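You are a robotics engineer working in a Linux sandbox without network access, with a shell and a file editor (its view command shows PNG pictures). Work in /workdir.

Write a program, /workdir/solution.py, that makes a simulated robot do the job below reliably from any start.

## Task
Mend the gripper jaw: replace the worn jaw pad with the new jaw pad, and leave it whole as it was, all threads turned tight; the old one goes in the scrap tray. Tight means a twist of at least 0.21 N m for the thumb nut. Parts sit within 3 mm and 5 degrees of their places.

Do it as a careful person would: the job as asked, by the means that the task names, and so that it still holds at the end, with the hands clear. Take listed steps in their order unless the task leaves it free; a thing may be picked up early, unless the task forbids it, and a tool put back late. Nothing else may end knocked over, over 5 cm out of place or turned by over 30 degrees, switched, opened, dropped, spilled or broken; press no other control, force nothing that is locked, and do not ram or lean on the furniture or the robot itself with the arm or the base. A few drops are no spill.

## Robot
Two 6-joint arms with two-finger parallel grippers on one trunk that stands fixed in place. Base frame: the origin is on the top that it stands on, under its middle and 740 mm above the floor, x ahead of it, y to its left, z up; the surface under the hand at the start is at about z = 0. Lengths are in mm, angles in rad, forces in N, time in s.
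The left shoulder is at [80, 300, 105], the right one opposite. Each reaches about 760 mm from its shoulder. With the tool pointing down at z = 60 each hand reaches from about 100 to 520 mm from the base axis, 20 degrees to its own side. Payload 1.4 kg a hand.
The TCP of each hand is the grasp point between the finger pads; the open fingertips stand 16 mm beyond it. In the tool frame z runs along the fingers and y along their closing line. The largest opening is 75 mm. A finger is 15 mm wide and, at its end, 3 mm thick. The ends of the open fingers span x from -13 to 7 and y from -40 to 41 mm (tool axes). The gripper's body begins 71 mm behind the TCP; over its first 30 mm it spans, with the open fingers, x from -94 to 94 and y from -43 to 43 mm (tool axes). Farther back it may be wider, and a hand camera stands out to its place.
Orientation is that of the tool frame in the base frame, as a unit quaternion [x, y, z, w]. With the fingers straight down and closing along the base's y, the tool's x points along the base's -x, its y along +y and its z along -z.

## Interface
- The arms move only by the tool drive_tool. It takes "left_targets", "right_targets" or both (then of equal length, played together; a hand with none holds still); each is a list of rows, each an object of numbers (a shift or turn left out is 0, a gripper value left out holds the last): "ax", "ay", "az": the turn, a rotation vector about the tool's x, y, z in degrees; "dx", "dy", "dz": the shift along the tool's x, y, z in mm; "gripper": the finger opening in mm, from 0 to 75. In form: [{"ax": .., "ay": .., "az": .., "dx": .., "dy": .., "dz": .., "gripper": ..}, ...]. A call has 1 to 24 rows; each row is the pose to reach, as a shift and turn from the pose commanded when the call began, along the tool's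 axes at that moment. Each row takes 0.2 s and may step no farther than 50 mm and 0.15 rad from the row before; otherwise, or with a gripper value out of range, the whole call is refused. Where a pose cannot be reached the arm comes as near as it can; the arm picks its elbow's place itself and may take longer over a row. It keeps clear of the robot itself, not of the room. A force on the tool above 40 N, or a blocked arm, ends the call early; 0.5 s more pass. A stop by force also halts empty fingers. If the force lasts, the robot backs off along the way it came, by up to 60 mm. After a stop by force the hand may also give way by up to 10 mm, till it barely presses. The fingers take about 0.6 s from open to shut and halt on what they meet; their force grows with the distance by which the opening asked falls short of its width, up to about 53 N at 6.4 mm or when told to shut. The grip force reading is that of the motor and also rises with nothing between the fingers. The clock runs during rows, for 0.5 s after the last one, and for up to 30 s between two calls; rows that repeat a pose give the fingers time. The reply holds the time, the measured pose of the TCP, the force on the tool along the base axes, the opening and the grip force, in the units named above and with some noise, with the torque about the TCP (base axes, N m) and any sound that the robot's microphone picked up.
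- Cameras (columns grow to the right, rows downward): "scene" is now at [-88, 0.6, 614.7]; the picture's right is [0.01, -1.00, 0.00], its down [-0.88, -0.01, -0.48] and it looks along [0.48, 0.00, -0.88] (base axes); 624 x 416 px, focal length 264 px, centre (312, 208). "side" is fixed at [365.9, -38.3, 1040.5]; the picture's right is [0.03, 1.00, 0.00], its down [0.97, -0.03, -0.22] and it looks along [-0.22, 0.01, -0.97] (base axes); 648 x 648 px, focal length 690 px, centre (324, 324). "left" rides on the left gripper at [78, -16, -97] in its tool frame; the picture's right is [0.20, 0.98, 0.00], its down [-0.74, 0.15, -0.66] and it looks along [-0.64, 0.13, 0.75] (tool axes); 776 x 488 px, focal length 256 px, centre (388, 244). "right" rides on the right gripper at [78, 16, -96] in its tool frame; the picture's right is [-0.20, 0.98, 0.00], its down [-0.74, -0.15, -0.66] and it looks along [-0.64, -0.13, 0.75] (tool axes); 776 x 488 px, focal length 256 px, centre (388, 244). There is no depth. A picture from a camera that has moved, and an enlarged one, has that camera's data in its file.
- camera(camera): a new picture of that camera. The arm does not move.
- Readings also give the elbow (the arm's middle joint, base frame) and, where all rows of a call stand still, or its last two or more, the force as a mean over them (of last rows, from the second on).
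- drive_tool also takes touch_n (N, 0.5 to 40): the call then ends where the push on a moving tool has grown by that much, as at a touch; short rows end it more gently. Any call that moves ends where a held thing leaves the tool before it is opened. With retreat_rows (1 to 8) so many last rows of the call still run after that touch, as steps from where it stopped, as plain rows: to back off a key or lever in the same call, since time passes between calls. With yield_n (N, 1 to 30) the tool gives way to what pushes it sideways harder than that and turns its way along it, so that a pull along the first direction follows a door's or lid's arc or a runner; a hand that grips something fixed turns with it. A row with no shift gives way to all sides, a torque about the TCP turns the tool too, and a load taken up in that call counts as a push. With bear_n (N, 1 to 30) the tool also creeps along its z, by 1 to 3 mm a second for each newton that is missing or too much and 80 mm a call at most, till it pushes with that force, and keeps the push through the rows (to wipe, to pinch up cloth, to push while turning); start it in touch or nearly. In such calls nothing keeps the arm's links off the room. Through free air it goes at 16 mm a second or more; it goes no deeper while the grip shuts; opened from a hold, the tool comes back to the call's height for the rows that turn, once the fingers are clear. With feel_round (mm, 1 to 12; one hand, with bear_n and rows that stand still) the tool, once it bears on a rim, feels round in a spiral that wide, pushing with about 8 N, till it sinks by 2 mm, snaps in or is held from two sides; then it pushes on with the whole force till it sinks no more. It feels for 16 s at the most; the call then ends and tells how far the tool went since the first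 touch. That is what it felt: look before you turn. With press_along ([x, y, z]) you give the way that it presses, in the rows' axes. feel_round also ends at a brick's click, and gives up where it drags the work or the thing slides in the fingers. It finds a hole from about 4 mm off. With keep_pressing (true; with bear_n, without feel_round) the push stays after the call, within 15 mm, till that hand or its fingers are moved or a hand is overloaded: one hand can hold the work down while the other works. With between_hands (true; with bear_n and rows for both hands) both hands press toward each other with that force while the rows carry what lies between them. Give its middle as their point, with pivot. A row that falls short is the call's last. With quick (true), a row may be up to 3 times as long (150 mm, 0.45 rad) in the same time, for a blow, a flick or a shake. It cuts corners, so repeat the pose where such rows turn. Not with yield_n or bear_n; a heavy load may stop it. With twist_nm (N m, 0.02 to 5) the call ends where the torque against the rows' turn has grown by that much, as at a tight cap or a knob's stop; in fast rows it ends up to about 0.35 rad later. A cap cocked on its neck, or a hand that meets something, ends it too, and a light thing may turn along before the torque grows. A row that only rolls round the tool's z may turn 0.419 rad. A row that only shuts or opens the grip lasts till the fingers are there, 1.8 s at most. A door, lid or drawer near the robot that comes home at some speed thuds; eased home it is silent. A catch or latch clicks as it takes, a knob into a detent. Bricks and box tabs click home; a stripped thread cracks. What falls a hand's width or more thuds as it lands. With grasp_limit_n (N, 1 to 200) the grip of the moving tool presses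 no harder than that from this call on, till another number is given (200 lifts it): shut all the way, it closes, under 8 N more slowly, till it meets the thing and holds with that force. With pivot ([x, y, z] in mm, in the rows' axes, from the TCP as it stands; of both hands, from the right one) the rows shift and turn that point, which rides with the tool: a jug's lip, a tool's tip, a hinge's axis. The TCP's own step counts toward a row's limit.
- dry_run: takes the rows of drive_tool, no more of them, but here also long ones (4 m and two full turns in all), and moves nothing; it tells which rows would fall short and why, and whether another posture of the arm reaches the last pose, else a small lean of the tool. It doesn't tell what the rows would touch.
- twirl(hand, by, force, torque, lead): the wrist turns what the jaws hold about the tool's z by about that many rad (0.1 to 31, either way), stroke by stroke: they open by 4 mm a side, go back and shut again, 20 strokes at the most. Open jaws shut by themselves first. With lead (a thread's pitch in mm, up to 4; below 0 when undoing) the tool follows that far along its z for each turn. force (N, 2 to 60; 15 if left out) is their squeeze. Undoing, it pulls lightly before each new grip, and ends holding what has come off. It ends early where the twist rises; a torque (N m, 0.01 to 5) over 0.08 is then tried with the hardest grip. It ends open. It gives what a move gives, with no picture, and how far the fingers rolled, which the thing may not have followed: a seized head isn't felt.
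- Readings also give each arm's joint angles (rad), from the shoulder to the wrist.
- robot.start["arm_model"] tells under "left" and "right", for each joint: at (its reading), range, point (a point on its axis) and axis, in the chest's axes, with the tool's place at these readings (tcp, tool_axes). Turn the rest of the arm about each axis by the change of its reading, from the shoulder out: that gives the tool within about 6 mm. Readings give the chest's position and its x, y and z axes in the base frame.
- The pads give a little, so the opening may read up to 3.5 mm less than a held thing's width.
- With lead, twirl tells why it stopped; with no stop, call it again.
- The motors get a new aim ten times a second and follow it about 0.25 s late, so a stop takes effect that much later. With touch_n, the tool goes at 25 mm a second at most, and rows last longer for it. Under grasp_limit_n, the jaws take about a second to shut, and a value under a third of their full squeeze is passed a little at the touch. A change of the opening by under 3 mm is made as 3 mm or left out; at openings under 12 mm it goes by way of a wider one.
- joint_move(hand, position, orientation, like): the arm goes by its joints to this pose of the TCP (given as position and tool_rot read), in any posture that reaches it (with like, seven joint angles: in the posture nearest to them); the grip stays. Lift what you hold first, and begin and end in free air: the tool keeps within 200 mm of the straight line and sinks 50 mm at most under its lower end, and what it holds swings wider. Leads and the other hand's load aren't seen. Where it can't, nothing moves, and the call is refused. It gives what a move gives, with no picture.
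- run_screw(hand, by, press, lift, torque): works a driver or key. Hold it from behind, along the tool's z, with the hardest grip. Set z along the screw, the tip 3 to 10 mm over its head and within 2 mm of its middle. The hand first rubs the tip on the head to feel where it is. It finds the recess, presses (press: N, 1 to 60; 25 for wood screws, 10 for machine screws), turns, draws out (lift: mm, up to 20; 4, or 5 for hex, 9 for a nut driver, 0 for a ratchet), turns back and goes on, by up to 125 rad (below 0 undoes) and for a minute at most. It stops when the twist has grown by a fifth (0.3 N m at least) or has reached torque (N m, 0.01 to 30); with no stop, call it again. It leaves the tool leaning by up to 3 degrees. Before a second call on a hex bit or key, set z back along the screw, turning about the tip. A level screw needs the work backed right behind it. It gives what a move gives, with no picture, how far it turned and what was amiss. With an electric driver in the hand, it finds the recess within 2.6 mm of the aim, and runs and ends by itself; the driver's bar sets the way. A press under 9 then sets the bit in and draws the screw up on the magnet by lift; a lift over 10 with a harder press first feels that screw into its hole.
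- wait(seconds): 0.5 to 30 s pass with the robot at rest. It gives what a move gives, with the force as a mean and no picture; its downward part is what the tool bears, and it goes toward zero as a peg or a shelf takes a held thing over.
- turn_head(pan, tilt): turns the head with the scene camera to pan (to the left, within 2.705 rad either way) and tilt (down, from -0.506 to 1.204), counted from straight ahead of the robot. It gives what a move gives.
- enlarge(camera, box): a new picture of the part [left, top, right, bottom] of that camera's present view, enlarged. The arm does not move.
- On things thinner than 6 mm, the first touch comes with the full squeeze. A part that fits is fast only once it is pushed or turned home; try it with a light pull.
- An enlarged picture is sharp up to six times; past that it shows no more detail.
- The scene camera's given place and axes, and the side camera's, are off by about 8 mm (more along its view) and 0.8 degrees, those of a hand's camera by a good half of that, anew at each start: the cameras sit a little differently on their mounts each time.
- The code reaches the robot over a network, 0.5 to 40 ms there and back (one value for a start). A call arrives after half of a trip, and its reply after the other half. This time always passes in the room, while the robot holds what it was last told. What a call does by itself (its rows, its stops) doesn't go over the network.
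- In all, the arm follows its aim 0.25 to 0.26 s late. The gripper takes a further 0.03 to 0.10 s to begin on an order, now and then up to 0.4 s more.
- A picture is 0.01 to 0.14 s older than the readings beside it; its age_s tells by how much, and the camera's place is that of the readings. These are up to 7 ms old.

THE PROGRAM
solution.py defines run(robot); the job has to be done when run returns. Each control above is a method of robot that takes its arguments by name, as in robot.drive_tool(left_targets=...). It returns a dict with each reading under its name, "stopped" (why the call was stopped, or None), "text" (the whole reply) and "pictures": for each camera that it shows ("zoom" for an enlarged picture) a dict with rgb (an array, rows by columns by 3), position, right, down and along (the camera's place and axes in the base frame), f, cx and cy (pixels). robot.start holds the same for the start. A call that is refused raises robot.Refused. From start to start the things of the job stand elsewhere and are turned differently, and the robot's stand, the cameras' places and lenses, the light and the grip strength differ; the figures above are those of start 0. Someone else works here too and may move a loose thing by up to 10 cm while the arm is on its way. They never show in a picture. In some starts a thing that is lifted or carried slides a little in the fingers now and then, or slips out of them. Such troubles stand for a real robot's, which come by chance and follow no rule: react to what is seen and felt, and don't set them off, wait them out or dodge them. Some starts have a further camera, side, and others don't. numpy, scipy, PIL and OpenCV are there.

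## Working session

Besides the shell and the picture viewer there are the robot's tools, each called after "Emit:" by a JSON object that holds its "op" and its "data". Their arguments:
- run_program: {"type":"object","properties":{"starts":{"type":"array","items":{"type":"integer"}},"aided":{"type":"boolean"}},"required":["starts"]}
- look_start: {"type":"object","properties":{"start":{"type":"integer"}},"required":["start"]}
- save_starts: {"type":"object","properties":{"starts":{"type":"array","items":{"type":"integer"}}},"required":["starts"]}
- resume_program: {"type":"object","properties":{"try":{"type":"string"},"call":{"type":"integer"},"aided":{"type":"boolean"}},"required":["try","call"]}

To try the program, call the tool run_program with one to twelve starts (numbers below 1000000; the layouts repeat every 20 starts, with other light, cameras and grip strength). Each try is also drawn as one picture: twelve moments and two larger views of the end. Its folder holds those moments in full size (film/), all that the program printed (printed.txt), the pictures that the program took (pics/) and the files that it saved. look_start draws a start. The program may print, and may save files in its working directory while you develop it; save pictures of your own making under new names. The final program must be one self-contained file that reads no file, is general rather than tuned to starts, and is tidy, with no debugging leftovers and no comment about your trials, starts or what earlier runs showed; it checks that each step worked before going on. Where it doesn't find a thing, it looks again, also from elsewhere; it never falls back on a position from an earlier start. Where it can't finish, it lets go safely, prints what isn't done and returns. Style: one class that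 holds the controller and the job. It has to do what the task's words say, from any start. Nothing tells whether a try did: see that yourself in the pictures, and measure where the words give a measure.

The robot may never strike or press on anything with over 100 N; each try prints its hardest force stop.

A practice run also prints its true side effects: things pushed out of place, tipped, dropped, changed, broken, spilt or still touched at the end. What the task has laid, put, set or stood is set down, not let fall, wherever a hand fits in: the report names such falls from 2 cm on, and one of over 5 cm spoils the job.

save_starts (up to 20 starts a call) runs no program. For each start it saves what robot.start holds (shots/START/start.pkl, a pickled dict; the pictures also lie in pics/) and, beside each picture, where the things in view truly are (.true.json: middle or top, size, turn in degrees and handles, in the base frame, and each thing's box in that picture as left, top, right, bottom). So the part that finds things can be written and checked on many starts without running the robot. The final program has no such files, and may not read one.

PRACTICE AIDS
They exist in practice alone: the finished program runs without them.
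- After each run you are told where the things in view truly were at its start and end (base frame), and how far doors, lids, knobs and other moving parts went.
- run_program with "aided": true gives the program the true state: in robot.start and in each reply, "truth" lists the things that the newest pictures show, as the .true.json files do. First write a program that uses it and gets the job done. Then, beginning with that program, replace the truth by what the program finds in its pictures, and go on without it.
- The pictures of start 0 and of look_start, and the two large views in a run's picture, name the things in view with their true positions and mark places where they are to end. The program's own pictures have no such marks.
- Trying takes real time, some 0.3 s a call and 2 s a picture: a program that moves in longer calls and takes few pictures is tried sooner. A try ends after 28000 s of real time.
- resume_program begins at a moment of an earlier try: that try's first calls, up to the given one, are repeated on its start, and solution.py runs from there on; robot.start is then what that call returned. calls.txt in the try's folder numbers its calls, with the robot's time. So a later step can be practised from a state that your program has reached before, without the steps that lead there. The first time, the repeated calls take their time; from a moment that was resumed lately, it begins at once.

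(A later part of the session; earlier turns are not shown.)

Emit:
{"op": "run_program", "data": {"starts": [454,455,456,457,458,459,460,461,462,463,464,465]}}

```text
start 454: the program ran to its end; ended at 1521 s after 1036 calls; force stops 0; side effects: none; picture: runs/054_start454/film.png
truly, at the start (base frame, mm): new jaw pad middle [201.0, 337.0, 13.0], turned -56.0 degrees; clamp frame middle [300.0, 20.0, 38.0], turned -90.0 degrees; thumb nut middle [300.0, 110.0, 55.0], turned -90.0 degrees; thumb nut middle [300.0, -70.0, 55.0], turned -90.0 degrees; worn jaw pad middle [300.0, 20.0, 42.0], turned -90.0 degrees; jaw scrap top [310.0, -270.0, 4.0], turned -90.0 degrees; scrap tray middle [310.0, -270.0, 18.0], turned -90.0 degrees; leaflet middle [543.0, -81.0, 133.0], turned -94.0 degrees; folding rule middle [670.0, -460.0, 17.0], turned -97.0 degrees; marker pen middle [670.0, 490.0, 9.0], turned -75.0 degrees
truly, at the end (base frame, mm): new jaw pad middle [301.0, 19.0, 42.0], turned -90.0 degrees; clamp frame middle [301.0, 20.0, 38.0], turned -90.0 degrees; thumb nut middle [300.0, 110.0, 55.0], turned -118.0 degrees; thumb nut middle [300.0, -70.0, 55.0], turned -84.0 degrees; worn jaw pad middle [312.0, -271.0, 17.0], turned -91.0 degrees; jaw scrap top [310.0, -270.0, 4.0], turned -90.0 degrees; scrap tray middle [310.0, -270.0, 18.0], turned -90.0 degrees
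Mishap: the right nut is not where it was.
The nuts bear 0.51 and 0.41 N m.
The jaw is mended.

start 455: the program ran to its end; ended at 1482 s after 1041 calls; force stops 0; side effects: none; picture: runs/054_start455/film.png
truly, at the start (base frame, mm): new jaw pad middle [263.0, 395.0, 13.0], turned 54.0 degrees; clamp frame middle [250.0, 70.0, 38.0], turned -90.0 degrees; thumb nut middle [250.0, 160.0, 55.0], turned -90.0 degrees; thumb nut middle [250.0, -20.0, 55.0], turned -90.0 degrees; worn jaw pad middle [250.0, 70.0, 42.0], turned -90.0 degrees; jaw scrap top [260.0, -220.0, 4.0], turned -90.0 degrees; leaflet middle [540.0, 177.0, 133.0], turned -73.0 degrees; scrap tray middle [260.0, -220.0, 18.0], turned -90.0 degrees; folding rule middle [620.0, -410.0, 17.0], turned -97.0 degrees; marker pen middle [620.0, 540.0, 9.0], turned -75.0 degrees
truly, at the end (base frame, mm): new jaw pad middle [250.0, 70.0, 42.0], turned -90.0 degrees; clamp frame middle [250.0, 70.0, 38.0], turned -90.0 degrees; thumb nut middle [250.0, 160.0, 55.0], turned 0.0 degrees; thumb nut middle [250.0, -20.0, 55.0], turned -119.0 degrees; worn jaw pad middle [262.0, -220.0, 17.0], turned -90.0 degrees; jaw scrap top [260.0, -220.0, 4.0], turned -90.0 degrees; scrap tray middle [260.0, -220.0, 18.0], turned -90.0 degrees; folding rule middle [620.0, -410.0, 17.0], turned -97.0 degrees; marker pen middle [620.0, 540.0, 9.0], turned -75.0 degrees; leaflet middle [540.0, 177.0, 133.0], turned -73.0 degrees
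The nuts bear 0.44 and 0.43 N m.
The jaw is mended.

start 456: the program ran to its end; ended at 1461 s after 1001 calls; force stops 0; side effects: none; picture: runs/054_start456/film.png
truly, at the start (base frame, mm): new jaw pad middle [271.0, 207.0, 13.0], turned -23.0 degrees; clamp frame middle [300.0, -80.0, 38.0], turned -90.0 degrees; thumb nut middle [300.0, 10.0, 55.0], turned -90.0 degrees; thumb nut middle [300.0, -170.0, 55.0], turned -90.0 degrees; worn jaw pad middle [300.0, -80.0, 42.0], turned -90.0 degrees; jaw scrap top [310.0, -370.0, 4.0], turned -90.0 degrees; scrap tray middle [310.0, -370.0, 18.0], turned -90.0 degrees; leaflet middle [549.0, 40.0, 133.0], turned -100.0 degrees; marker pen middle [670.0, 390.0, 9.0], turned -75.0 degrees; folding rule middle [670.0, -560.0, 17.0], turned -97.0 degrees
truly, at the end (base frame, mm): new jaw pad middle [300.0, -80.0, 42.0], turned -90.0 degrees; clamp frame middle [301.0, -80.0, 38.0], turned -90.0 degrees; thumb nut middle [300.0, 10.0, 55.0], turned -166.0 degrees; thumb nut middle [300.0, -170.0, 55.0], turned 175.0 degrees; worn jaw pad middle [310.0, -370.0, 17.0], turned 90.0 degrees; jaw scrap top [310.0, -370.0, 4.0], turned -90.0 degrees; scrap tray middle [310.0, -370.0, 18.0], turned -90.0 degrees
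The nuts bear 0.47 and 0.44 N m.
The jaw is mended.

start 457: the program ran to its end; ended at 1554 s after 1073 calls; force stops 0; side effects: none; picture: runs/054_start457/film.png
truly, at the start (base frame, mm): new jaw pad middle [229.0, 283.0, 13.0], turned -53.0 degrees; clamp frame middle [300.0, 20.0, 38.0], turned -90.0 degrees; thumb nut middle [300.0, 110.0, 55.0], turned -90.0 degrees; thumb nut middle [300.0, -70.0, 55.0], turned -90.0 degrees; worn jaw pad middle [300.0, 20.0, 42.0], turned -90.0 degrees; jaw scrap top [310.0, -270.0, 4.0], turned -90.0 degrees; scrap tray middle [310.0, -270.0, 18.0], turned -90.0 degrees; leaflet middle [511.0, 10.0, 133.0], turned -94.0 degrees; folding rule middle [670.0, -460.0, 17.0], turned -97.0 degrees; marker pen middle [670.0, 490.0, 9.0], turned -75.0 degrees
truly, at the end (base frame, mm): new jaw pad middle [301.0, 20.0, 42.0], turned -90.0 degrees; clamp frame middle [301.0, 20.0, 38.0], turned -90.0 degrees; thumb nut middle [300.0, 110.0, 55.0], turned 15.0 degrees; thumb nut middle [300.0, -70.0, 55.0], turned 28.0 degrees; worn jaw pad middle [312.0, -271.0, 17.0], turned -90.0 degrees; jaw scrap top [310.0, -270.0, 4.0], turned -90.0 degrees; scrap tray middle [310.0, -270.0, 18.0], turned -90.0 degrees
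The nuts bear 0.46 and 0.42 N m.
The jaw is mended.

start 458: the program ran to its end; ended at 1603 s after 1105 calls; force stops 0; side effects: none; picture: runs/054_start458/film.png
truly, at the start (base frame, mm): new jaw pad middle [276.0, 300.0, 13.0], turned -38.0 degrees; clamp frame middle [250.0, -30.0, 38.0], turned -90.0 degrees; thumb nut middle [250.0, 60.0, 55.0], turned -90.0 degrees; thumb nut middle [250.0, -120.0, 55.0], turned -90.0 degrees; worn jaw pad middle [250.0, -30.0, 42.0], turned -90.0 degrees; jaw scrap top [260.0, -320.0, 4.0], turned -90.0 degrees; scrap tray middle [260.0, -320.0, 18.0], turned -90.0 degrees; marker pen middle [620.0, 440.0, 9.0], turned -75.0 degrees; leaflet middle [579.0, 46.0, 133.0], turned -91.0 degrees; folding rule middle [620.0, -510.0, 17.0], turned -97.0 degrees
truly, at the end (base frame, mm): new jaw pad middle [250.0, -31.0, 42.0], turned -90.0 degrees; clamp frame middle [249.0, -30.0, 38.0], turned -90.0 degrees; thumb nut middle [250.0, 60.0, 55.0], turned 28.0 degrees; thumb nut middle [250.0, -120.0, 55.0], turned -158.0 degrees; worn jaw pad middle [260.0, -320.0, 17.0], turned 91.0 degrees; jaw scrap top [260.0, -320.0, 4.0], turned -90.0 degrees; scrap tray middle [260.0, -320.0, 18.0], turned -90.0 degrees; folding rule middle [620.0, -510.0, 17.0], turned -97.0 degrees; marker pen middle [620.0, 440.0, 9.0], turned -75.0 degrees
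The nuts bear 0.55 and 0.41 N m.
The jaw is mended.

start 459: the program ran to its end; ended at 1668 s after 1184 calls; force stops 0; side effects: none; picture: runs/054_start459/film.png
truly, at the start (base frame, mm): new jaw pad middle [248.0, 248.0, 13.0], turned 133.0 degrees; clamp frame middle [250.0, -30.0, 38.0], turned -90.0 degrees; thumb nut middle [250.0, 60.0, 55.0], turned -90.0 degrees; thumb nut middle [250.0, -120.0, 55.0], turned -90.0 degrees; worn jaw pad middle [250.0, -30.0, 42.0], turned -90.0 degrees; jaw scrap top [260.0, -320.0, 4.0], turned -90.0 degrees; scrap tray middle [260.0, -320.0, 18.0], turned -90.0 degrees; marker pen middle [620.0, 440.0, 9.0], turned -75.0 degrees; leaflet middle [457.0, -24.0, 133.0], turned -93.0 degrees; folding rule middle [620.0, -510.0, 17.0], turned -97.0 degrees
truly, at the end (base frame, mm): new jaw pad middle [249.0, -29.0, 42.0], turned 90.0 degrees; clamp frame middle [249.0, -30.0, 38.0], turned -90.0 degrees; thumb nut middle [250.0, 60.0, 55.0], turned -53.0 degrees; thumb nut middle [250.0, -120.0, 55.0], turned -157.0 degrees; worn jaw pad middle [264.0, -322.0, 17.0], turned 89.0 degrees; jaw scrap top [260.0, -320.0, 4.0], turned -90.0 degrees; scrap tray middle [260.0, -320.0, 18.0], turned -90.0 degrees; folding rule middle [620.0, -510.0, 17.0], turned -97.0 degrees; marker pen middle [620.0, 440.0, 9.0], turned -75.0 degrees
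The nuts bear 0.45 and 0.51 N m.
The jaw is mended.

start 460: the program ran to its end; ended at 1447 s after 990 calls; force stops 0; side effects: none; picture: runs/054_start460/film.png
truly, at the start (base frame, mm): new jaw pad middle [252.0, 298.0, 13.0], turned -57.0 degrees; clamp frame middle [250.0, -30.0, 38.0], turned -90.0 degrees; thumb nut middle [250.0, 60.0, 55.0], turned -90.0 degrees; thumb nut middle [250.0, -120.0, 55.0], turned -90.0 degrees; worn jaw pad middle [250.0, -30.0, 42.0], turned -90.0 degrees; jaw scrap top [260.0, -320.0, 4.0], turned -90.0 degrees; scrap tray middle [260.0, -320.0, 18.0], turned -90.0 degrees; marker pen middle [620.0, 440.0, 9.0], turned -75.0 degrees; leaflet middle [455.0, 8.0, 133.0], turned -86.0 degrees; folding rule middle [620.0, -510.0, 17.0], turned -97.0 degrees
truly, at the end (base frame, mm): new jaw pad middle [249.0, -30.0, 42.0], turned -90.0 degrees; clamp frame middle [249.0, -31.0, 38.0], turned -90.0 degrees; thumb nut middle [250.0, 60.0, 55.0], turned -12.0 degrees; thumb nut middle [250.0, -120.0, 55.0], turned -74.0 degrees; worn jaw pad middle [262.0, -320.0, 17.0], turned 90.0 degrees; jaw scrap top [260.0, -320.0, 4.0], turned -90.0 degrees; scrap tray middle [260.0, -320.0, 18.0], turned -90.0 degrees; folding rule middle [620.0, -510.0, 17.0], turned -97.0 degrees; marker pen middle [620.0, 440.0, 9.0], turned -75.0 degrees
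The nuts bear 0.42 and 0.42 N m.
The jaw is mended.

start 461: the program ran to its end; ended at 1446 s after 986 calls; force stops 0; side effects: none; picture: runs/054_start461/film.png
truly, at the start (base frame, mm): new jaw pad middle [254.0, 235.0, 13.0], turned -159.0 degrees; clamp frame middle [300.0, 20.0, 38.0], turned -90.0 degrees; thumb nut middle [300.0, 110.0, 55.0], turned -90.0 degrees; thumb nut middle [300.0, -70.0, 55.0], turned -90.0 degrees; worn jaw pad middle [300.0, 20.0, 42.0], turned -90.0 degrees; jaw scrap top [310.0, -270.0, 4.0], turned -90.0 degrees; scrap tray middle [310.0, -270.0, 18.0], turned -90.0 degrees; leaflet middle [547.0, 66.0, 133.0], turned -94.0 degrees; folding rule middle [670.0, -460.0, 17.0], turned -97.0 degrees; marker pen middle [670.0, 490.0, 9.0], turned -75.0 degrees
truly, at the end (base frame, mm): new jaw pad middle [300.0, 20.0, 42.0], turned 90.0 degrees; clamp frame middle [301.0, 20.0, 38.0], turned -90.0 degrees; thumb nut middle [300.0, 110.0, 55.0], turned -87.0 degrees; thumb nut middle [300.0, -70.0, 55.0], turned 60.0 degrees; worn jaw pad middle [311.0, -271.0, 17.0], turned -90.0 degrees; jaw scrap top [310.0, -270.0, 4.0], turned -90.0 degrees; scrap tray middle [310.0, -270.0, 18.0], turned -90.0 degrees
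The nuts bear 0.49 and 0.43 N m.
The jaw is mended.

start 462: the program ran to its end; ended at 1451 s after 1002 calls; force stops 0; side effects: none; picture: runs/054_start462/film.png
truly, at the start (base frame, mm): new jaw pad middle [259.0, 240.0, 13.0], turned 96.0 degrees; clamp frame middle [250.0, -30.0, 38.0], turned -90.0 degrees; thumb nut middle [250.0, 60.0, 55.0], turned -90.0 degrees; thumb nut middle [250.0, -120.0, 55.0], turned -90.0 degrees; worn jaw pad middle [250.0, -30.0, 42.0], turned -90.0 degrees; jaw scrap top [260.0, -320.0, 4.0], turned -90.0 degrees; scrap tray middle [260.0, -320.0, 18.0], turned -90.0 degrees; leaflet middle [571.0, -144.0, 133.0], turned -84.0 degrees; marker pen middle [620.0, 440.0, 9.0], turned -75.0 degrees; folding rule middle [620.0, -510.0, 17.0], turned -97.0 degrees
truly, at the end (base frame, mm): new jaw pad middle [251.0, -31.0, 42.0], turned 90.0 degrees; clamp frame middle [251.0, -31.0, 38.0], turned -90.0 degrees; thumb nut middle [250.0, 60.0, 55.0], turned 171.0 degrees; thumb nut middle [250.0, -120.0, 55.0], turned -143.0 degrees; worn jaw pad middle [264.0, -320.0, 17.0], turned 90.0 degrees; jaw scrap top [260.0, -320.0, 4.0], turned -90.0 degrees; scrap tray middle [260.0, -320.0, 18.0], turned -90.0 degrees; marker pen middle [620.0, 440.0, 9.0], turned -75.0 degrees; folding rule middle [620.0, -510.0, 17.0], turned -97.0 degrees
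The nuts bear 0.46 and 0.41 N m.
The jaw is mended.

start 463: the program ran to its end; ended at 1527 s after 1053 calls; force stops 0; side effects: none; picture: runs/054_start463/film.png
truly, at the start (base frame, mm): new jaw pad middle [318.0, 277.0, 13.0], turned -13.0 degrees; clamp frame middle [250.0, -30.0, 38.0], turned -90.0 degrees; thumb nut middle [250.0, 60.0, 55.0], turned -90.0 degrees; thumb nut middle [250.0, -120.0, 55.0], turned -90.0 degrees; worn jaw pad middle [250.0, -30.0, 42.0], turned -90.0 degrees; jaw scrap top [260.0, -320.0, 4.0], turned -90.0 degrees; scrap tray middle [260.0, -320.0, 18.0], turned -90.0 degrees; marker pen middle [620.0, 440.0, 9.0], turned -75.0 degrees; leaflet middle [572.0, -55.0, 133.0], turned -84.0 degrees; folding rule middle [620.0, -510.0, 17.0], turned -97.0 degrees
truly, at the end (base frame, mm): new jaw pad middle [251.0, -30.0, 42.0], turned -90.0 degrees; clamp frame middle [250.0, -31.0, 38.0], turned -90.0 degrees; thumb nut middle [250.0, 60.0, 55.0], turned 19.0 degrees; thumb nut middle [250.0, -120.0, 55.0], turned -128.0 degrees; worn jaw pad middle [262.0, -318.0, 17.0], turned 90.0 degrees; jaw scrap top [261.0, -320.0, 4.0], turned -90.0 degrees; scrap tray middle [261.0, -320.0, 18.0], turned -90.0 degrees; marker pen middle [620.0, 440.0, 9.0], turned -75.0 degrees; folding rule middle [620.0, -510.0, 17.0], turned -97.0 degrees
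The nuts bear 0.48 and 0.49 N m.
The jaw is mended.

start 464: the program ran to its end; ended at 1942 s after 1338 calls; force stops 0; side effects: none; picture: runs/054_start464/film.png
truly, at the start (base frame, mm): new jaw pad middle [265.0, 325.0, 13.0], turned 172.0 degrees; clamp frame middle [300.0, 20.0, 38.0], turned -90.0 degrees; thumb nut middle [300.0, 110.0, 55.0], turned -90.0 degrees; thumb nut middle [300.0, -70.0, 55.0], turned -90.0 degrees; worn jaw pad middle [300.0, 20.0, 42.0], turned -90.0 degrees; jaw scrap top [310.0, -270.0, 4.0], turned -90.0 degrees; scrap tray middle [310.0, -270.0, 18.0], turned -90.0 degrees; leaflet middle [536.0, -52.0, 133.0], turned -82.0 degrees; folding rule middle [670.0, -460.0, 17.0], turned -97.0 degrees; marker pen middle [670.0, 490.0, 9.0], turned -75.0 degrees
truly, at the end (base frame, mm): new jaw pad middle [300.0, 20.0, 42.0], turned 90.0 degrees; clamp frame middle [301.0, 20.0, 38.0], turned -90.0 degrees; thumb nut middle [300.0, 110.0, 55.0], turned -100.0 degrees; thumb nut middle [300.0, -70.0, 55.0], turned 7.0 degrees; worn jaw pad middle [308.0, -271.0, 17.0], turned -89.0 degrees; jaw scrap top [310.0, -270.0, 4.0], turned -90.0 degrees; scrap tray middle [310.0, -270.0, 18.0], turned -90.0 degrees
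Mishap: the way with the left nut was cut short.
Mishap: the new pad is not where it was.
Mishap: the new pad has slipped out of the fingers.
The nuts bear 0.41 and 0.43 N m.
The jaw is mended.

start 465: the program ran to its end; ended at 1530 s after 1096 calls; force stops 0; side effects: none; picture: runs/054_start465/film.png
truly, at the start (base frame, mm): new jaw pad middle [72.0, 165.0, 13.0], turned -160.0 degrees; clamp frame middle [250.0, 70.0, 38.0], turned -90.0 degrees; thumb nut middle [250.0, 160.0, 55.0], turned -90.0 degrees; thumb nut middle [250.0, -20.0, 55.0], turned -90.0 degrees; worn jaw pad middle [250.0, 70.0, 42.0], turned -90.0 degrees; jaw scrap top [260.0, -220.0, 4.0], turned -90.0 degrees; scrap tray middle [260.0, -220.0, 18.0], turned -90.0 degrees; leaflet middle [468.0, 127.0, 133.0], turned -77.0 degrees; folding rule middle [620.0, -410.0, 17.0], turned -97.0 degrees; marker pen middle [620.0, 540.0, 9.0], turned -75.0 degrees
truly, at the end (base frame, mm): new jaw pad middle [250.0, 71.0, 42.0], turned 90.0 degrees; clamp frame middle [251.0, 70.0, 38.0], turned -90.0 degrees; thumb nut middle [250.0, 160.0, 55.0], turned 45.0 degrees; thumb nut middle [250.0, -20.0, 55.0], turned -110.0 degrees; worn jaw pad middle [260.0, -221.0, 17.0], turned -90.0 degrees; jaw scrap top [260.0, -220.0, 4.0], turned -90.0 degrees; scrap tray middle [260.0, -220.0, 18.0], turned -90.0 degrees; folding rule middle [620.0, -410.0, 17.0], turned -97.0 degrees; leaflet middle [468.0, 127.0, 133.0], turned -77.0 degrees; marker pen middle [620.0, 540.0, 9.0], turned -75.0 degrees
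The nuts bear 0.40 and 0.50 N m.
The jaw is mended.
```

View /workdir/runs/054_start464/film.png

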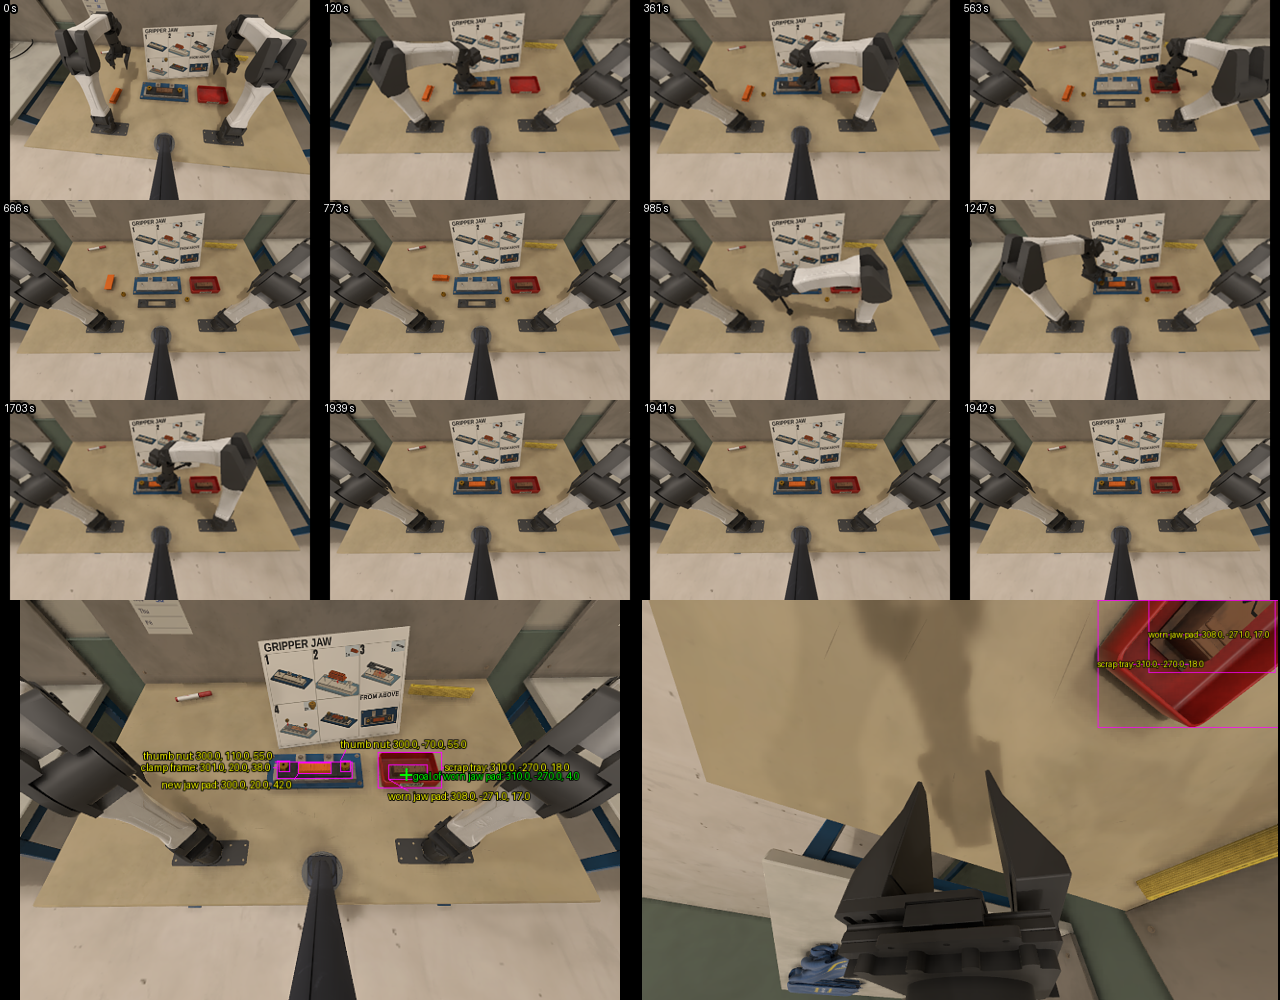

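```bash
cd /workdir/runs; ls 054_start464 | head; sed -n 1,3p 054_start464/calls.txt | cut -c1-250; for d in 054_*; do echo $d $(grep -c 'left the tool' $d/calls.txt) $(grep -ci 'thud' $d/calls.txt); done; grep -n -i 'left the tool\|thud' 054_start464/calls.txt | cut -c1-300
```

```text
calls.txt
film
film.png
pics
printed.txt
solution.py
1 1.8 s drive_tool
2 3.3 s drive_tool
3 5.3 s drive_tool
054_start454 0 0
054_start455 0 0
054_start456 0 0
054_start457 0 0
054_start458 0 0
054_start459 0 0
054_start460 0 0
054_start461 0 0
054_start462 0 0
054_start463 0 0
054_start464 0 0
054_start465 0 0
```

Emit:
{"op": "run_program", "data": {"starts": [73106,18247,905468,52729,640390,33851,271972,88513,417666,759207,126428,594869]}}

```text
start 73106: the program ran to its end; ended at 1439 s after 1016 calls; force stops 1, the hardest at 40 N; side effects: none; picture: runs/055_start73106/film.png
truly, at the start (base frame, mm): new jaw pad middle [192.0, 176.0, 13.0], turned -81.0 degrees; clamp frame middle [300.0, -80.0, 38.0], turned -90.0 degrees; thumb nut middle [300.0, 10.0, 55.0], turned -90.0 degrees; thumb nut middle [300.0, -170.0, 55.0], turned -90.0 degrees; worn jaw pad middle [300.0, -80.0, 42.0], turned -90.0 degrees; jaw scrap top [310.0, -370.0, 4.0], turned -90.0 degrees; scrap tray middle [310.0, -370.0, 18.0], turned -90.0 degrees; marker pen middle [670.0, 390.0, 9.0], turned -75.0 degrees; leaflet middle [620.0, -35.0, 133.0], turned -85.0 degrees; folding rule middle [670.0, -560.0, 17.0], turned -97.0 degrees
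truly, at the end (base frame, mm): new jaw pad middle [301.0, -81.0, 42.0], turned -90.0 degrees; clamp frame middle [301.0, -81.0, 38.0], turned -90.0 degrees; thumb nut middle [300.0, 10.0, 55.0], turned 47.0 degrees; thumb nut middle [300.0, -170.0, 55.0], turned -127.0 degrees; worn jaw pad middle [307.0, -369.0, 17.0], turned 90.0 degrees; jaw scrap top [310.0, -370.0, 4.0], turned -90.0 degrees; scrap tray middle [310.0, -370.0, 18.0], turned -90.0 degrees
The nuts bear 0.45 and 0.48 N m.
The jaw is mended.

start 18247: the program ran to its end; ended at 1594 s after 1113 calls; force stops 0; side effects: none; picture: runs/055_start18247/film.png
truly, at the start (base frame, mm): new jaw pad middle [212.0, 393.0, 13.0], turned -170.0 degrees; clamp frame middle [200.0, 70.0, 38.0], turned -90.0 degrees; thumb nut middle [200.0, 160.0, 55.0], turned -90.0 degrees; thumb nut middle [200.0, -20.0, 55.0], turned -90.0 degrees; worn jaw pad middle [200.0, 70.0, 42.0], turned -90.0 degrees; jaw scrap top [210.0, -220.0, 4.0], turned -90.0 degrees; leaflet middle [505.0, 121.0, 133.0], turned -82.0 degrees; folding rule middle [570.0, -410.0, 17.0], turned -97.0 degrees; scrap tray middle [210.0, -220.0, 18.0], turned -90.0 degrees; marker pen middle [570.0, 540.0, 9.0], turned -75.0 degrees
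truly, at the end (base frame, mm): new jaw pad middle [200.0, 71.0, 42.0], turned 90.0 degrees; clamp frame middle [201.0, 71.0, 38.0], turned -90.0 degrees; thumb nut middle [200.0, 160.0, 55.0], turned -1.0 degrees; thumb nut middle [200.0, -20.0, 55.0], turned -28.0 degrees; worn jaw pad middle [212.0, -220.0, 17.0], turned -90.0 degrees; jaw scrap top [210.0, -220.0, 4.0], turned -90.0 degrees; scrap tray middle [210.0, -220.0, 18.0], turned -90.0 degrees; folding rule middle [570.0, -410.0, 17.0], turned -97.0 degrees; marker pen middle [570.0, 540.0, 9.0], turned -75.0 degrees
Mishap: the frame is not where it was.
Mishap: the right nut has slipped out of the fingers.
The nuts bear 0.51 and 0.51 N m.
The jaw is mended.

start 905468: the program ran to its end; ended at 1400 s after 943 calls; force stops 0; side effects: none; picture: runs/055_start905468/film.png
truly, at the start (base frame, mm): new jaw pad middle [234.0, 214.0, 13.0], turned -3.0 degrees; clamp frame middle [250.0, -80.0, 38.0], turned -90.0 degrees; thumb nut middle [250.0, 10.0, 55.0], turned -90.0 degrees; thumb nut middle [250.0, -170.0, 55.0], turned -90.0 degrees; worn jaw pad middle [250.0, -80.0, 42.0], turned -90.0 degrees; jaw scrap top [260.0, -370.0, 4.0], turned -90.0 degrees; scrap tray middle [260.0, -370.0, 18.0], turned -90.0 degrees; marker pen middle [620.0, 390.0, 9.0], turned -75.0 degrees; leaflet middle [565.0, -57.0, 133.0], turned -79.0 degrees; folding rule middle [620.0, -560.0, 17.0], turned -97.0 degrees
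truly, at the end (base frame, mm): new jaw pad middle [250.0, -80.0, 42.0], turned -90.0 degrees; clamp frame middle [250.0, -80.0, 38.0], turned -90.0 degrees; thumb nut middle [250.0, 10.0, 55.0], turned -99.0 degrees; thumb nut middle [250.0, -170.0, 55.0], turned -108.0 degrees; worn jaw pad middle [263.0, -371.0, 17.0], turned 90.0 degrees; jaw scrap top [260.0, -370.0, 4.0], turned -90.0 degrees; scrap tray middle [260.0, -370.0, 18.0], turned -90.0 degrees; marker pen middle [620.0, 390.0, 9.0], turned -75.0 degrees; folding rule middle [620.0, -560.0, 17.0], turned -97.0 degrees
The nuts bear 0.41 and 0.42 N m.
The jaw is mended.

start 52729: the program ran to its end; ended at 1381 s after 956 calls; force stops 0; side effects: none; picture: runs/055_start52729/film.png
truly, at the start (base frame, mm): new jaw pad middle [189.0, 351.0, 13.0], turned 102.0 degrees; clamp frame middle [300.0, 120.0, 38.0], turned -90.0 degrees; thumb nut middle [300.0, 210.0, 55.0], turned -90.0 degrees; thumb nut middle [300.0, 30.0, 55.0], turned -90.0 degrees; worn jaw pad middle [300.0, 120.0, 42.0], turned -90.0 degrees; jaw scrap top [310.0, -170.0, 4.0], turned -90.0 degrees; scrap tray middle [310.0, -170.0, 18.0], turned -90.0 degrees; leaflet middle [588.0, 84.0, 133.0], turned -105.0 degrees; folding rule middle [670.0, -360.0, 17.0], turned -97.0 degrees; marker pen middle [670.0, 590.0, 9.0], turned -75.0 degrees
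truly, at the end (base frame, mm): new jaw pad middle [299.0, 121.0, 42.0], turned -90.0 degrees; clamp frame middle [299.0, 121.0, 38.0], turned -90.0 degrees; thumb nut middle [300.0, 210.0, 55.0], turned -71.0 degrees; thumb nut middle [300.0, 30.0, 55.0], turned 35.0 degrees; worn jaw pad middle [312.0, -176.0, 17.0], turned -90.0 degrees; jaw scrap top [310.0, -170.0, 4.0], turned -90.0 degrees; scrap tray middle [310.0, -170.0, 18.0], turned -90.0 degrees
The nuts bear 0.42 and 0.48 N m.
The jaw is mended.

start 640390: the program ran to its end; ended at 1487 s after 1047 calls; force stops 0; side effects: none; picture: runs/055_start640390/film.png
truly, at the start (base frame, mm): new jaw pad middle [270.0, 237.0, 13.0], turned 124.0 degrees; clamp frame middle [250.0, -30.0, 38.0], turned -90.0 degrees; thumb nut middle [250.0, 60.0, 55.0], turned -90.0 degrees; thumb nut middle [250.0, -120.0, 55.0], turned -90.0 degrees; worn jaw pad middle [250.0, -30.0, 42.0], turned -90.0 degrees; jaw scrap top [260.0, -320.0, 4.0], turned -90.0 degrees; scrap tray middle [260.0, -320.0, 18.0], turned -90.0 degrees; leaflet middle [504.0, 96.0, 133.0], turned -86.0 degrees; marker pen middle [620.0, 440.0, 9.0], turned -75.0 degrees; folding rule middle [620.0, -510.0, 17.0], turned -97.0 degrees
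truly, at the end (base frame, mm): new jaw pad middle [250.0, -30.0, 42.0], turned 90.0 degrees; clamp frame middle [249.0, -30.0, 38.0], turned -90.0 degrees; thumb nut middle [250.0, 60.0, 55.0], turned -141.0 degrees; thumb nut middle [250.0, -120.0, 55.0], turned 161.0 degrees; worn jaw pad middle [263.0, -320.0, 17.0], turned 90.0 degrees; jaw scrap top [260.0, -320.0, 4.0], turned -90.0 degrees; scrap tray middle [260.0, -320.0, 18.0], turned -90.0 degrees; folding rule middle [620.0, -510.0, 17.0], turned -97.0 degrees; marker pen middle [620.0, 440.0, 9.0], turned -75.0 degrees
The nuts bear 0.55 and 0.48 N m.
The jaw is mended.

start 33851: the program ran to its end; ended at 1435 s after 970 calls; force stops 0; side effects: none; picture: runs/055_start33851/film.png
truly, at the start (base frame, mm): new jaw pad middle [168.0, 210.0, 13.0], turned 59.0 degrees; clamp frame middle [200.0, -80.0, 38.0], turned -90.0 degrees; thumb nut middle [200.0, 10.0, 55.0], turned -90.0 degrees; thumb nut middle [200.0, -170.0, 55.0], turned -90.0 degrees; worn jaw pad middle [200.0, -80.0, 42.0], turned -90.0 degrees; jaw scrap top [210.0, -370.0, 4.0], turned -90.0 degrees; scrap tray middle [210.0, -370.0, 18.0], turned -90.0 degrees; marker pen middle [570.0, 390.0, 9.0], turned -75.0 degrees; leaflet middle [496.0, -71.0, 133.0], turned -109.0 degrees; folding rule middle [570.0, -560.0, 17.0], turned -97.0 degrees
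truly, at the end (base frame, mm): new jaw pad middle [199.0, -80.0, 42.0], turned 90.0 degrees; clamp frame middle [199.0, -80.0, 38.0], turned -90.0 degrees; thumb nut middle [200.0, 10.0, 55.0], turned -66.0 degrees; thumb nut middle [200.0, -170.0, 55.0], turned -110.0 degrees; worn jaw pad middle [211.0, -370.0, 17.0], turned 90.0 degrees; jaw scrap top [210.0, -370.0, 4.0], turned -90.0 degrees; scrap tray middle [210.0, -370.0, 18.0], turned -90.0 degrees; marker pen middle [570.0, 390.0, 9.0], turned -75.0 degrees; folding rule middle [570.0, -560.0, 17.0], turned -97.0 degrees
The nuts bear 0.51 and 0.44 N m.
The jaw is mended.

start 271972: the program ran to its end; ended at 1342 s after 946 calls; force stops 0; side effects: none; picture: runs/055_start271972/film.png
truly, at the start (base frame, mm): new jaw pad middle [194.0, 197.0, 13.0], turned -89.0 degrees; clamp frame middle [300.0, 20.0, 38.0], turned -90.0 degrees; thumb nut middle [300.0, 110.0, 55.0], turned -90.0 degrees; thumb nut middle [300.0, -70.0, 55.0], turned -90.0 degrees; worn jaw pad middle [300.0, 20.0, 42.0], turned -90.0 degrees; jaw scrap top [310.0, -270.0, 4.0], turned -90.0 degrees; scrap tray middle [310.0, -270.0, 18.0], turned -90.0 degrees; folding rule middle [670.0, -460.0, 17.0], turned -97.0 degrees; leaflet middle [583.0, 2.0, 133.0], turned -105.0 degrees; marker pen middle [670.0, 490.0, 9.0], turned -75.0 degrees
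truly, at the end (base frame, mm): new jaw pad middle [301.0, 19.0, 42.0], turned -90.0 degrees; clamp frame middle [301.0, 19.0, 38.0], turned -90.0 degrees; thumb nut middle [300.0, 110.0, 55.0], turned -17.0 degrees; thumb nut middle [300.0, -70.0, 55.0], turned -53.0 degrees; worn jaw pad middle [310.0, -271.0, 17.0], turned -91.0 degrees; jaw scrap top [310.0, -270.0, 4.0], turned -90.0 degrees; scrap tray middle [310.0, -270.0, 18.0], turned -90.0 degrees
The nuts bear 0.41 and 0.44 N m.
The jaw is mended.

start 88513: the program ran to its end; ended at 1516 s after 1028 calls; force stops 0; side effects: none; picture: runs/055_start88513/film.png
truly, at the start (base frame, mm): new jaw pad middle [135.0, 64.0, 13.0], turned 10.0 degrees; clamp frame middle [300.0, -80.0, 38.0], turned -90.0 degrees; thumb nut middle [300.0, 10.0, 55.0], turned -90.0 degrees; thumb nut middle [300.0, -170.0, 55.0], turned -90.0 degrees; worn jaw pad middle [300.0, -80.0, 42.0], turned -90.0 degrees; jaw scrap top [310.0, -370.0, 4.0], turned -90.0 degrees; scrap tray middle [310.0, -370.0, 18.0], turned -90.0 degrees; leaflet middle [580.0, -153.0, 133.0], turned -97.0 degrees; marker pen middle [670.0, 390.0, 9.0], turned -75.0 degrees; folding rule middle [670.0, -560.0, 17.0], turned -97.0 degrees
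truly, at the end (base frame, mm): new jaw pad middle [300.0, -81.0, 42.0], turned 90.0 degrees; clamp frame middle [299.0, -80.0, 38.0], turned -90.0 degrees; thumb nut middle [300.0, 10.0, 55.0], turned -37.0 degrees; thumb nut middle [300.0, -170.0, 55.0], turned -98.0 degrees; worn jaw pad middle [311.0, -370.0, 17.0], turned 90.0 degrees; jaw scrap top [310.0, -370.0, 4.0], turned -90.0 degrees; scrap tray middle [310.0, -370.0, 18.0], turned -90.0 degrees
Mishap: the new pad is not where it was.
The nuts bear 0.45 and 0.43 N m.
The jaw is mended.

start 417666: the program ran to its end; ended at 1607 s after 1177 calls; force stops 0; side effects: none; picture: runs/055_start417666/film.png
truly, at the start (base frame, mm): new jaw pad middle [192.0, 176.0, 13.0], turned -81.0 degrees; clamp frame middle [300.0, -80.0, 38.0], turned -90.0 degrees; thumb nut middle [300.0, 10.0, 55.0], turned -90.0 degrees; thumb nut middle [300.0, -170.0, 55.0], turned -90.0 degrees; worn jaw pad middle [300.0, -80.0, 42.0], turned -90.0 degrees; jaw scrap top [310.0, -370.0, 4.0], turned -90.0 degrees; scrap tray middle [310.0, -370.0, 18.0], turned -90.0 degrees; marker pen middle [670.0, 390.0, 9.0], turned -75.0 degrees; leaflet middle [620.0, -35.0, 133.0], turned -85.0 degrees; folding rule middle [670.0, -560.0, 17.0], turned -97.0 degrees
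truly, at the end (base frame, mm): new jaw pad middle [300.0, -80.0, 42.0], turned -90.0 degrees; clamp frame middle [299.0, -81.0, 38.0], turned -90.0 degrees; thumb nut middle [300.0, 10.0, 55.0], turned -11.0 degrees; thumb nut middle [300.0, -170.0, 55.0], turned -36.0 degrees; worn jaw pad middle [308.0, -370.0, 17.0], turned 90.0 degrees; jaw scrap top [310.0, -370.0, 4.0], turned -90.0 degrees; scrap tray middle [310.0, -370.0, 18.0], turned -90.0 degrees
The nuts bear 0.43 and 0.41 N m.
The jaw is mended.

start 759207: the program ran to its end; ended at 1413 s after 969 calls; force stops 0; side effects: none; picture: runs/055_start759207/film.png
truly, at the start (base frame, mm): new jaw pad middle [212.0, 393.0, 13.0], turned -170.0 degrees; clamp frame middle [200.0, 70.0, 38.0], turned -90.0 degrees; thumb nut middle [200.0, 160.0, 55.0], turned -90.0 degrees; thumb nut middle [200.0, -20.0, 55.0], turned -90.0 degrees; worn jaw pad middle [200.0, 70.0, 42.0], turned -90.0 degrees; jaw scrap top [210.0, -220.0, 4.0], turned -90.0 degrees; leaflet middle [505.0, 121.0, 133.0], turned -82.0 degrees; folding rule middle [570.0, -410.0, 17.0], turned -97.0 degrees; scrap tray middle [210.0, -220.0, 18.0], turned -90.0 degrees; marker pen middle [570.0, 540.0, 9.0], turned -75.0 degrees
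truly, at the end (base frame, mm): new jaw pad middle [199.0, 71.0, 42.0], turned 90.0 degrees; clamp frame middle [199.0, 71.0, 38.0], turned -90.0 degrees; thumb nut middle [200.0, 160.0, 55.0], turned -16.0 degrees; thumb nut middle [200.0, -20.0, 55.0], turned -70.0 degrees; worn jaw pad middle [212.0, -221.0, 17.0], turned -91.0 degrees; jaw scrap top [210.0, -220.0, 4.0], turned -90.0 degrees; scrap tray middle [210.0, -220.0, 18.0], turned -90.0 degrees; folding rule middle [570.0, -410.0, 17.0], turned -97.0 degrees; marker pen middle [570.0, 540.0, 9.0], turned -75.0 degrees
The nuts bear 0.41 and 0.47 N m.
The jaw is mended.

start 126428: the program ran to its end; ended at 1526 s after 1067 calls; force stops 0; side effects: none; picture: runs/055_start126428/film.png
truly, at the start (base frame, mm): new jaw pad middle [234.0, 214.0, 13.0], turned -3.0 degrees; clamp frame middle [250.0, -80.0, 38.0], turned -90.0 degrees; thumb nut middle [250.0, 10.0, 55.0], turned -90.0 degrees; thumb nut middle [250.0, -170.0, 55.0], turned -90.0 degrees; worn jaw pad middle [250.0, -80.0, 42.0], turned -90.0 degrees; jaw scrap top [260.0, -370.0, 4.0], turned -90.0 degrees; scrap tray middle [260.0, -370.0, 18.0], turned -90.0 degrees; marker pen middle [620.0, 390.0, 9.0], turned -75.0 degrees; leaflet middle [565.0, -57.0, 133.0], turned -79.0 degrees; folding rule middle [620.0, -560.0, 17.0], turned -97.0 degrees
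truly, at the end (base frame, mm): new jaw pad middle [250.0, -80.0, 42.0], turned -90.0 degrees; clamp frame middle [251.0, -79.0, 38.0], turned -90.0 degrees; thumb nut middle [250.0, 10.0, 55.0], turned -3.0 degrees; thumb nut middle [250.0, -170.0, 55.0], turned -133.0 degrees; worn jaw pad middle [262.0, -370.0, 17.0], turned 90.0 degrees; jaw scrap top [260.0, -370.0, 4.0], turned -90.0 degrees; scrap tray middle [260.0, -370.0, 18.0], turned -90.0 degrees; folding rule middle [620.0, -560.0, 17.0], turned -97.0 degrees; marker pen middle [620.0, 390.0, 9.0], turned -75.0 degrees
Mishap: the frame is not where it was.
Mishap: the frame is not where it was.
The nuts bear 0.44 and 0.43 N m.
The jaw is mended.

start 594869: the program ran to its end; ended at 1511 s after 1076 calls; force stops 0; side effects: none; picture: runs/055_start594869/film.png
truly, at the start (base frame, mm): new jaw pad middle [189.0, 351.0, 13.0], turned 102.0 degrees; clamp frame middle [300.0, 120.0, 38.0], turned -90.0 degrees; thumb nut middle [300.0, 210.0, 55.0], turned -90.0 degrees; thumb nut middle [300.0, 30.0, 55.0], turned -90.0 degrees; worn jaw pad middle [300.0, 120.0, 42.0], turned -90.0 degrees; jaw scrap top [310.0, -170.0, 4.0], turned -90.0 degrees; scrap tray middle [310.0, -170.0, 18.0], turned -90.0 degrees; leaflet middle [588.0, 84.0, 133.0], turned -105.0 degrees; folding rule middle [670.0, -360.0, 17.0], turned -97.0 degrees; marker pen middle [670.0, 590.0, 9.0], turned -75.0 degrees
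truly, at the end (base frame, mm): new jaw pad middle [300.0, 120.0, 42.0], turned -90.0 degrees; clamp frame middle [299.0, 121.0, 38.0], turned -90.0 degrees; thumb nut middle [300.0, 210.0, 55.0], turned -42.0 degrees; thumb nut middle [300.0, 30.0, 55.0], turned 71.0 degrees; worn jaw pad middle [312.0, -172.0, 17.0], turned -90.0 degrees; jaw scrap top [310.0, -170.0, 4.0], turned -90.0 degrees; scrap tray middle [310.0, -170.0, 18.0], turned -90.0 degrees
The nuts bear 0.45 and 0.40 N m.
The jaw is mended.
```

```bash
cd /workdir/runs/055_start73106; ls film pics | head -30; ls pics | wc -l; awk '{print $4}' calls.txt | sort | uniq -c; awk 'NF>4' calls.txt | head; cat printed.txt
```

```text
film:
00_0s.png
01_49s.png
02_86s.png
03_181s.png
04_297s.png
05_523s.png
06_646s.png
07_895s.png
08_1110s.png
09_1437s.png
10_1438s.png
11_1439s.png

pics:
000_left.json
000_left.png
000_right.json
000_right.png
000_scene.json
000_scene.png
000_side.json
000_side.png
005_left.json
005_left.png
006_zoom.json
006_zoom.png
008_right.json
008_right.png
009_zoom.json
612
    153 camera
    698 drive_tool
     15 dry_run
    149 enlarge
      1 turn_head
The nuts bear 0.45 and 0.48 N m.
The jaw is mended.
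```

View /workdir/runs/055_start73106/film.png

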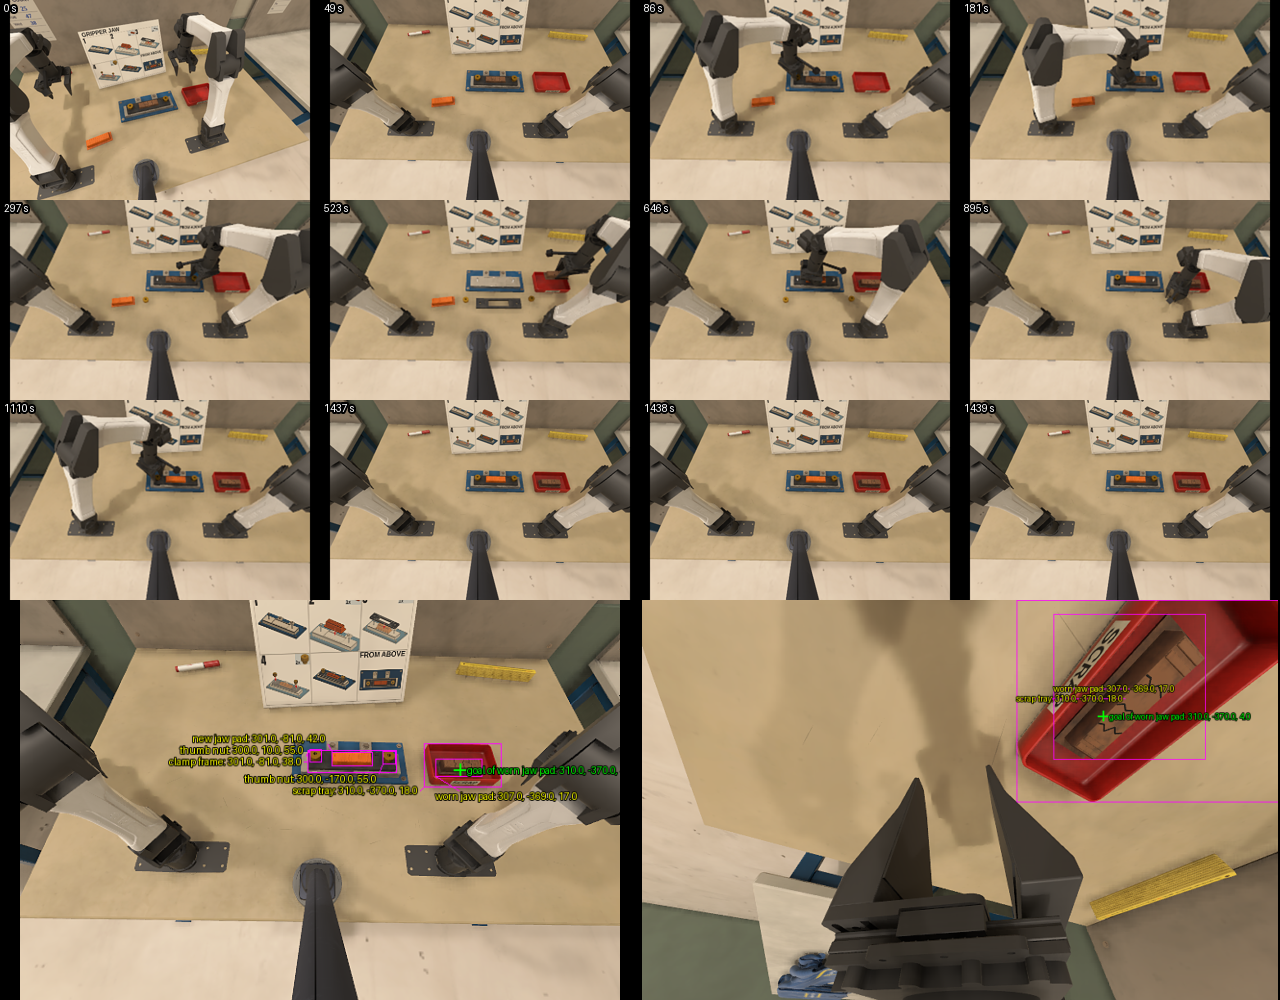

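```bash
cd /workdir && wc -l solution.py && python3 -m py_compile solution.py && echo compiled && grep -nE '^class |^def |^import |^from ' solution.py && echo '--- leftovers?' && grep -nE 'open\(|pickle|truth|np\.load|imread|imwrite|\.save\(|TODO|debug' solution.py; ls -la solution.py; ls -d */ | head -50
```

```text
1678 solution.py
compiled
5:from contextlib import suppress
6:from functools import lru_cache
7:from itertools import product
8:from types import SimpleNamespace
10:import cv2
11:import numpy as np
12:from numpy.linalg import inv as inverse
13:from scipy.spatial import ConvexHull
14:from scipy.spatial.transform import Rotation
26:def pose(position=(0, 0, 0), turn=(0, 0, 0)):
35:def carry(a, points):
39:def rotvec(a):
43:def gap(a, b):
48:def nudge(a, step):
52:def raised(a, by):
56:def spin(degrees):
60:def heading(a):
65:def tilt(a):
69:def slant(tool):
74:def wrap(degrees):
78:def downward(position, yaw, lean=0):
83:def squared(offset):
91:def solid(points, paint, traced=True):
105:def block(x, y, z, paint, bevel=0.0, traced=True):
114:def drum(x, y, radius, z, paint, traced=True):
120:def wire(shapes, spacing):
127:def cells(points):
132:def cover(chart, points, value):
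136:def lookup(chart, points):
140:def headroom(relief, points):
146:def hand_points(opening):
155:def finger_shapes(opening):
168:def camera_pose(picture):
172:def dulled(picture):
179:def project(picture, points):
184:def shows(picture, points):
190:def rays(picture, pixels):
195:def cast(bodies, directions):
218:def in_view(picture, bodies):
224:def outline(picture, bodies, moving, spacing):
262:def profiles(picture, pixels, normals, contrast, stride, half):
282:def coarse_step(slope, match, spread, state, sigma):
299:def fine_step(slope, match, strength, state, sigma):
318:def fit(pictures, bodies, moving, frame, sigma):
353:def classify(rgb):
364:def top_view(picture, height):
375:def candidates(picture, kind, allowed):
396:def silhouette(picture, bodies, paint):
415:def likely_poses(silhouettes, relief, kind, near):
439:def pad_shapes(paint, width=30.0, sunk=False):
448:def ring(outer, inner, z, paint):
455:def tray_shapes():
462:def thing(shapes, paint, size, level, **handling):
469:def part(shapes, paint, size, level, core, **handling):
485:def pad(paint):
521:def relabelled(name, at, former):
532:def is_plain(name, grasp):
537:def grasp_of(kind, grip, turn=0, shift=0, lean=0):
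544:def withdrawn(kind, tool):
583:class Mender:
1677:def run(robot):
--- leftovers?
-rw-r--r-- 1 agent agent 87109 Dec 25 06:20 solution.py
__pycache__/
dev/
pics/
runs/
shots/
start0/
```

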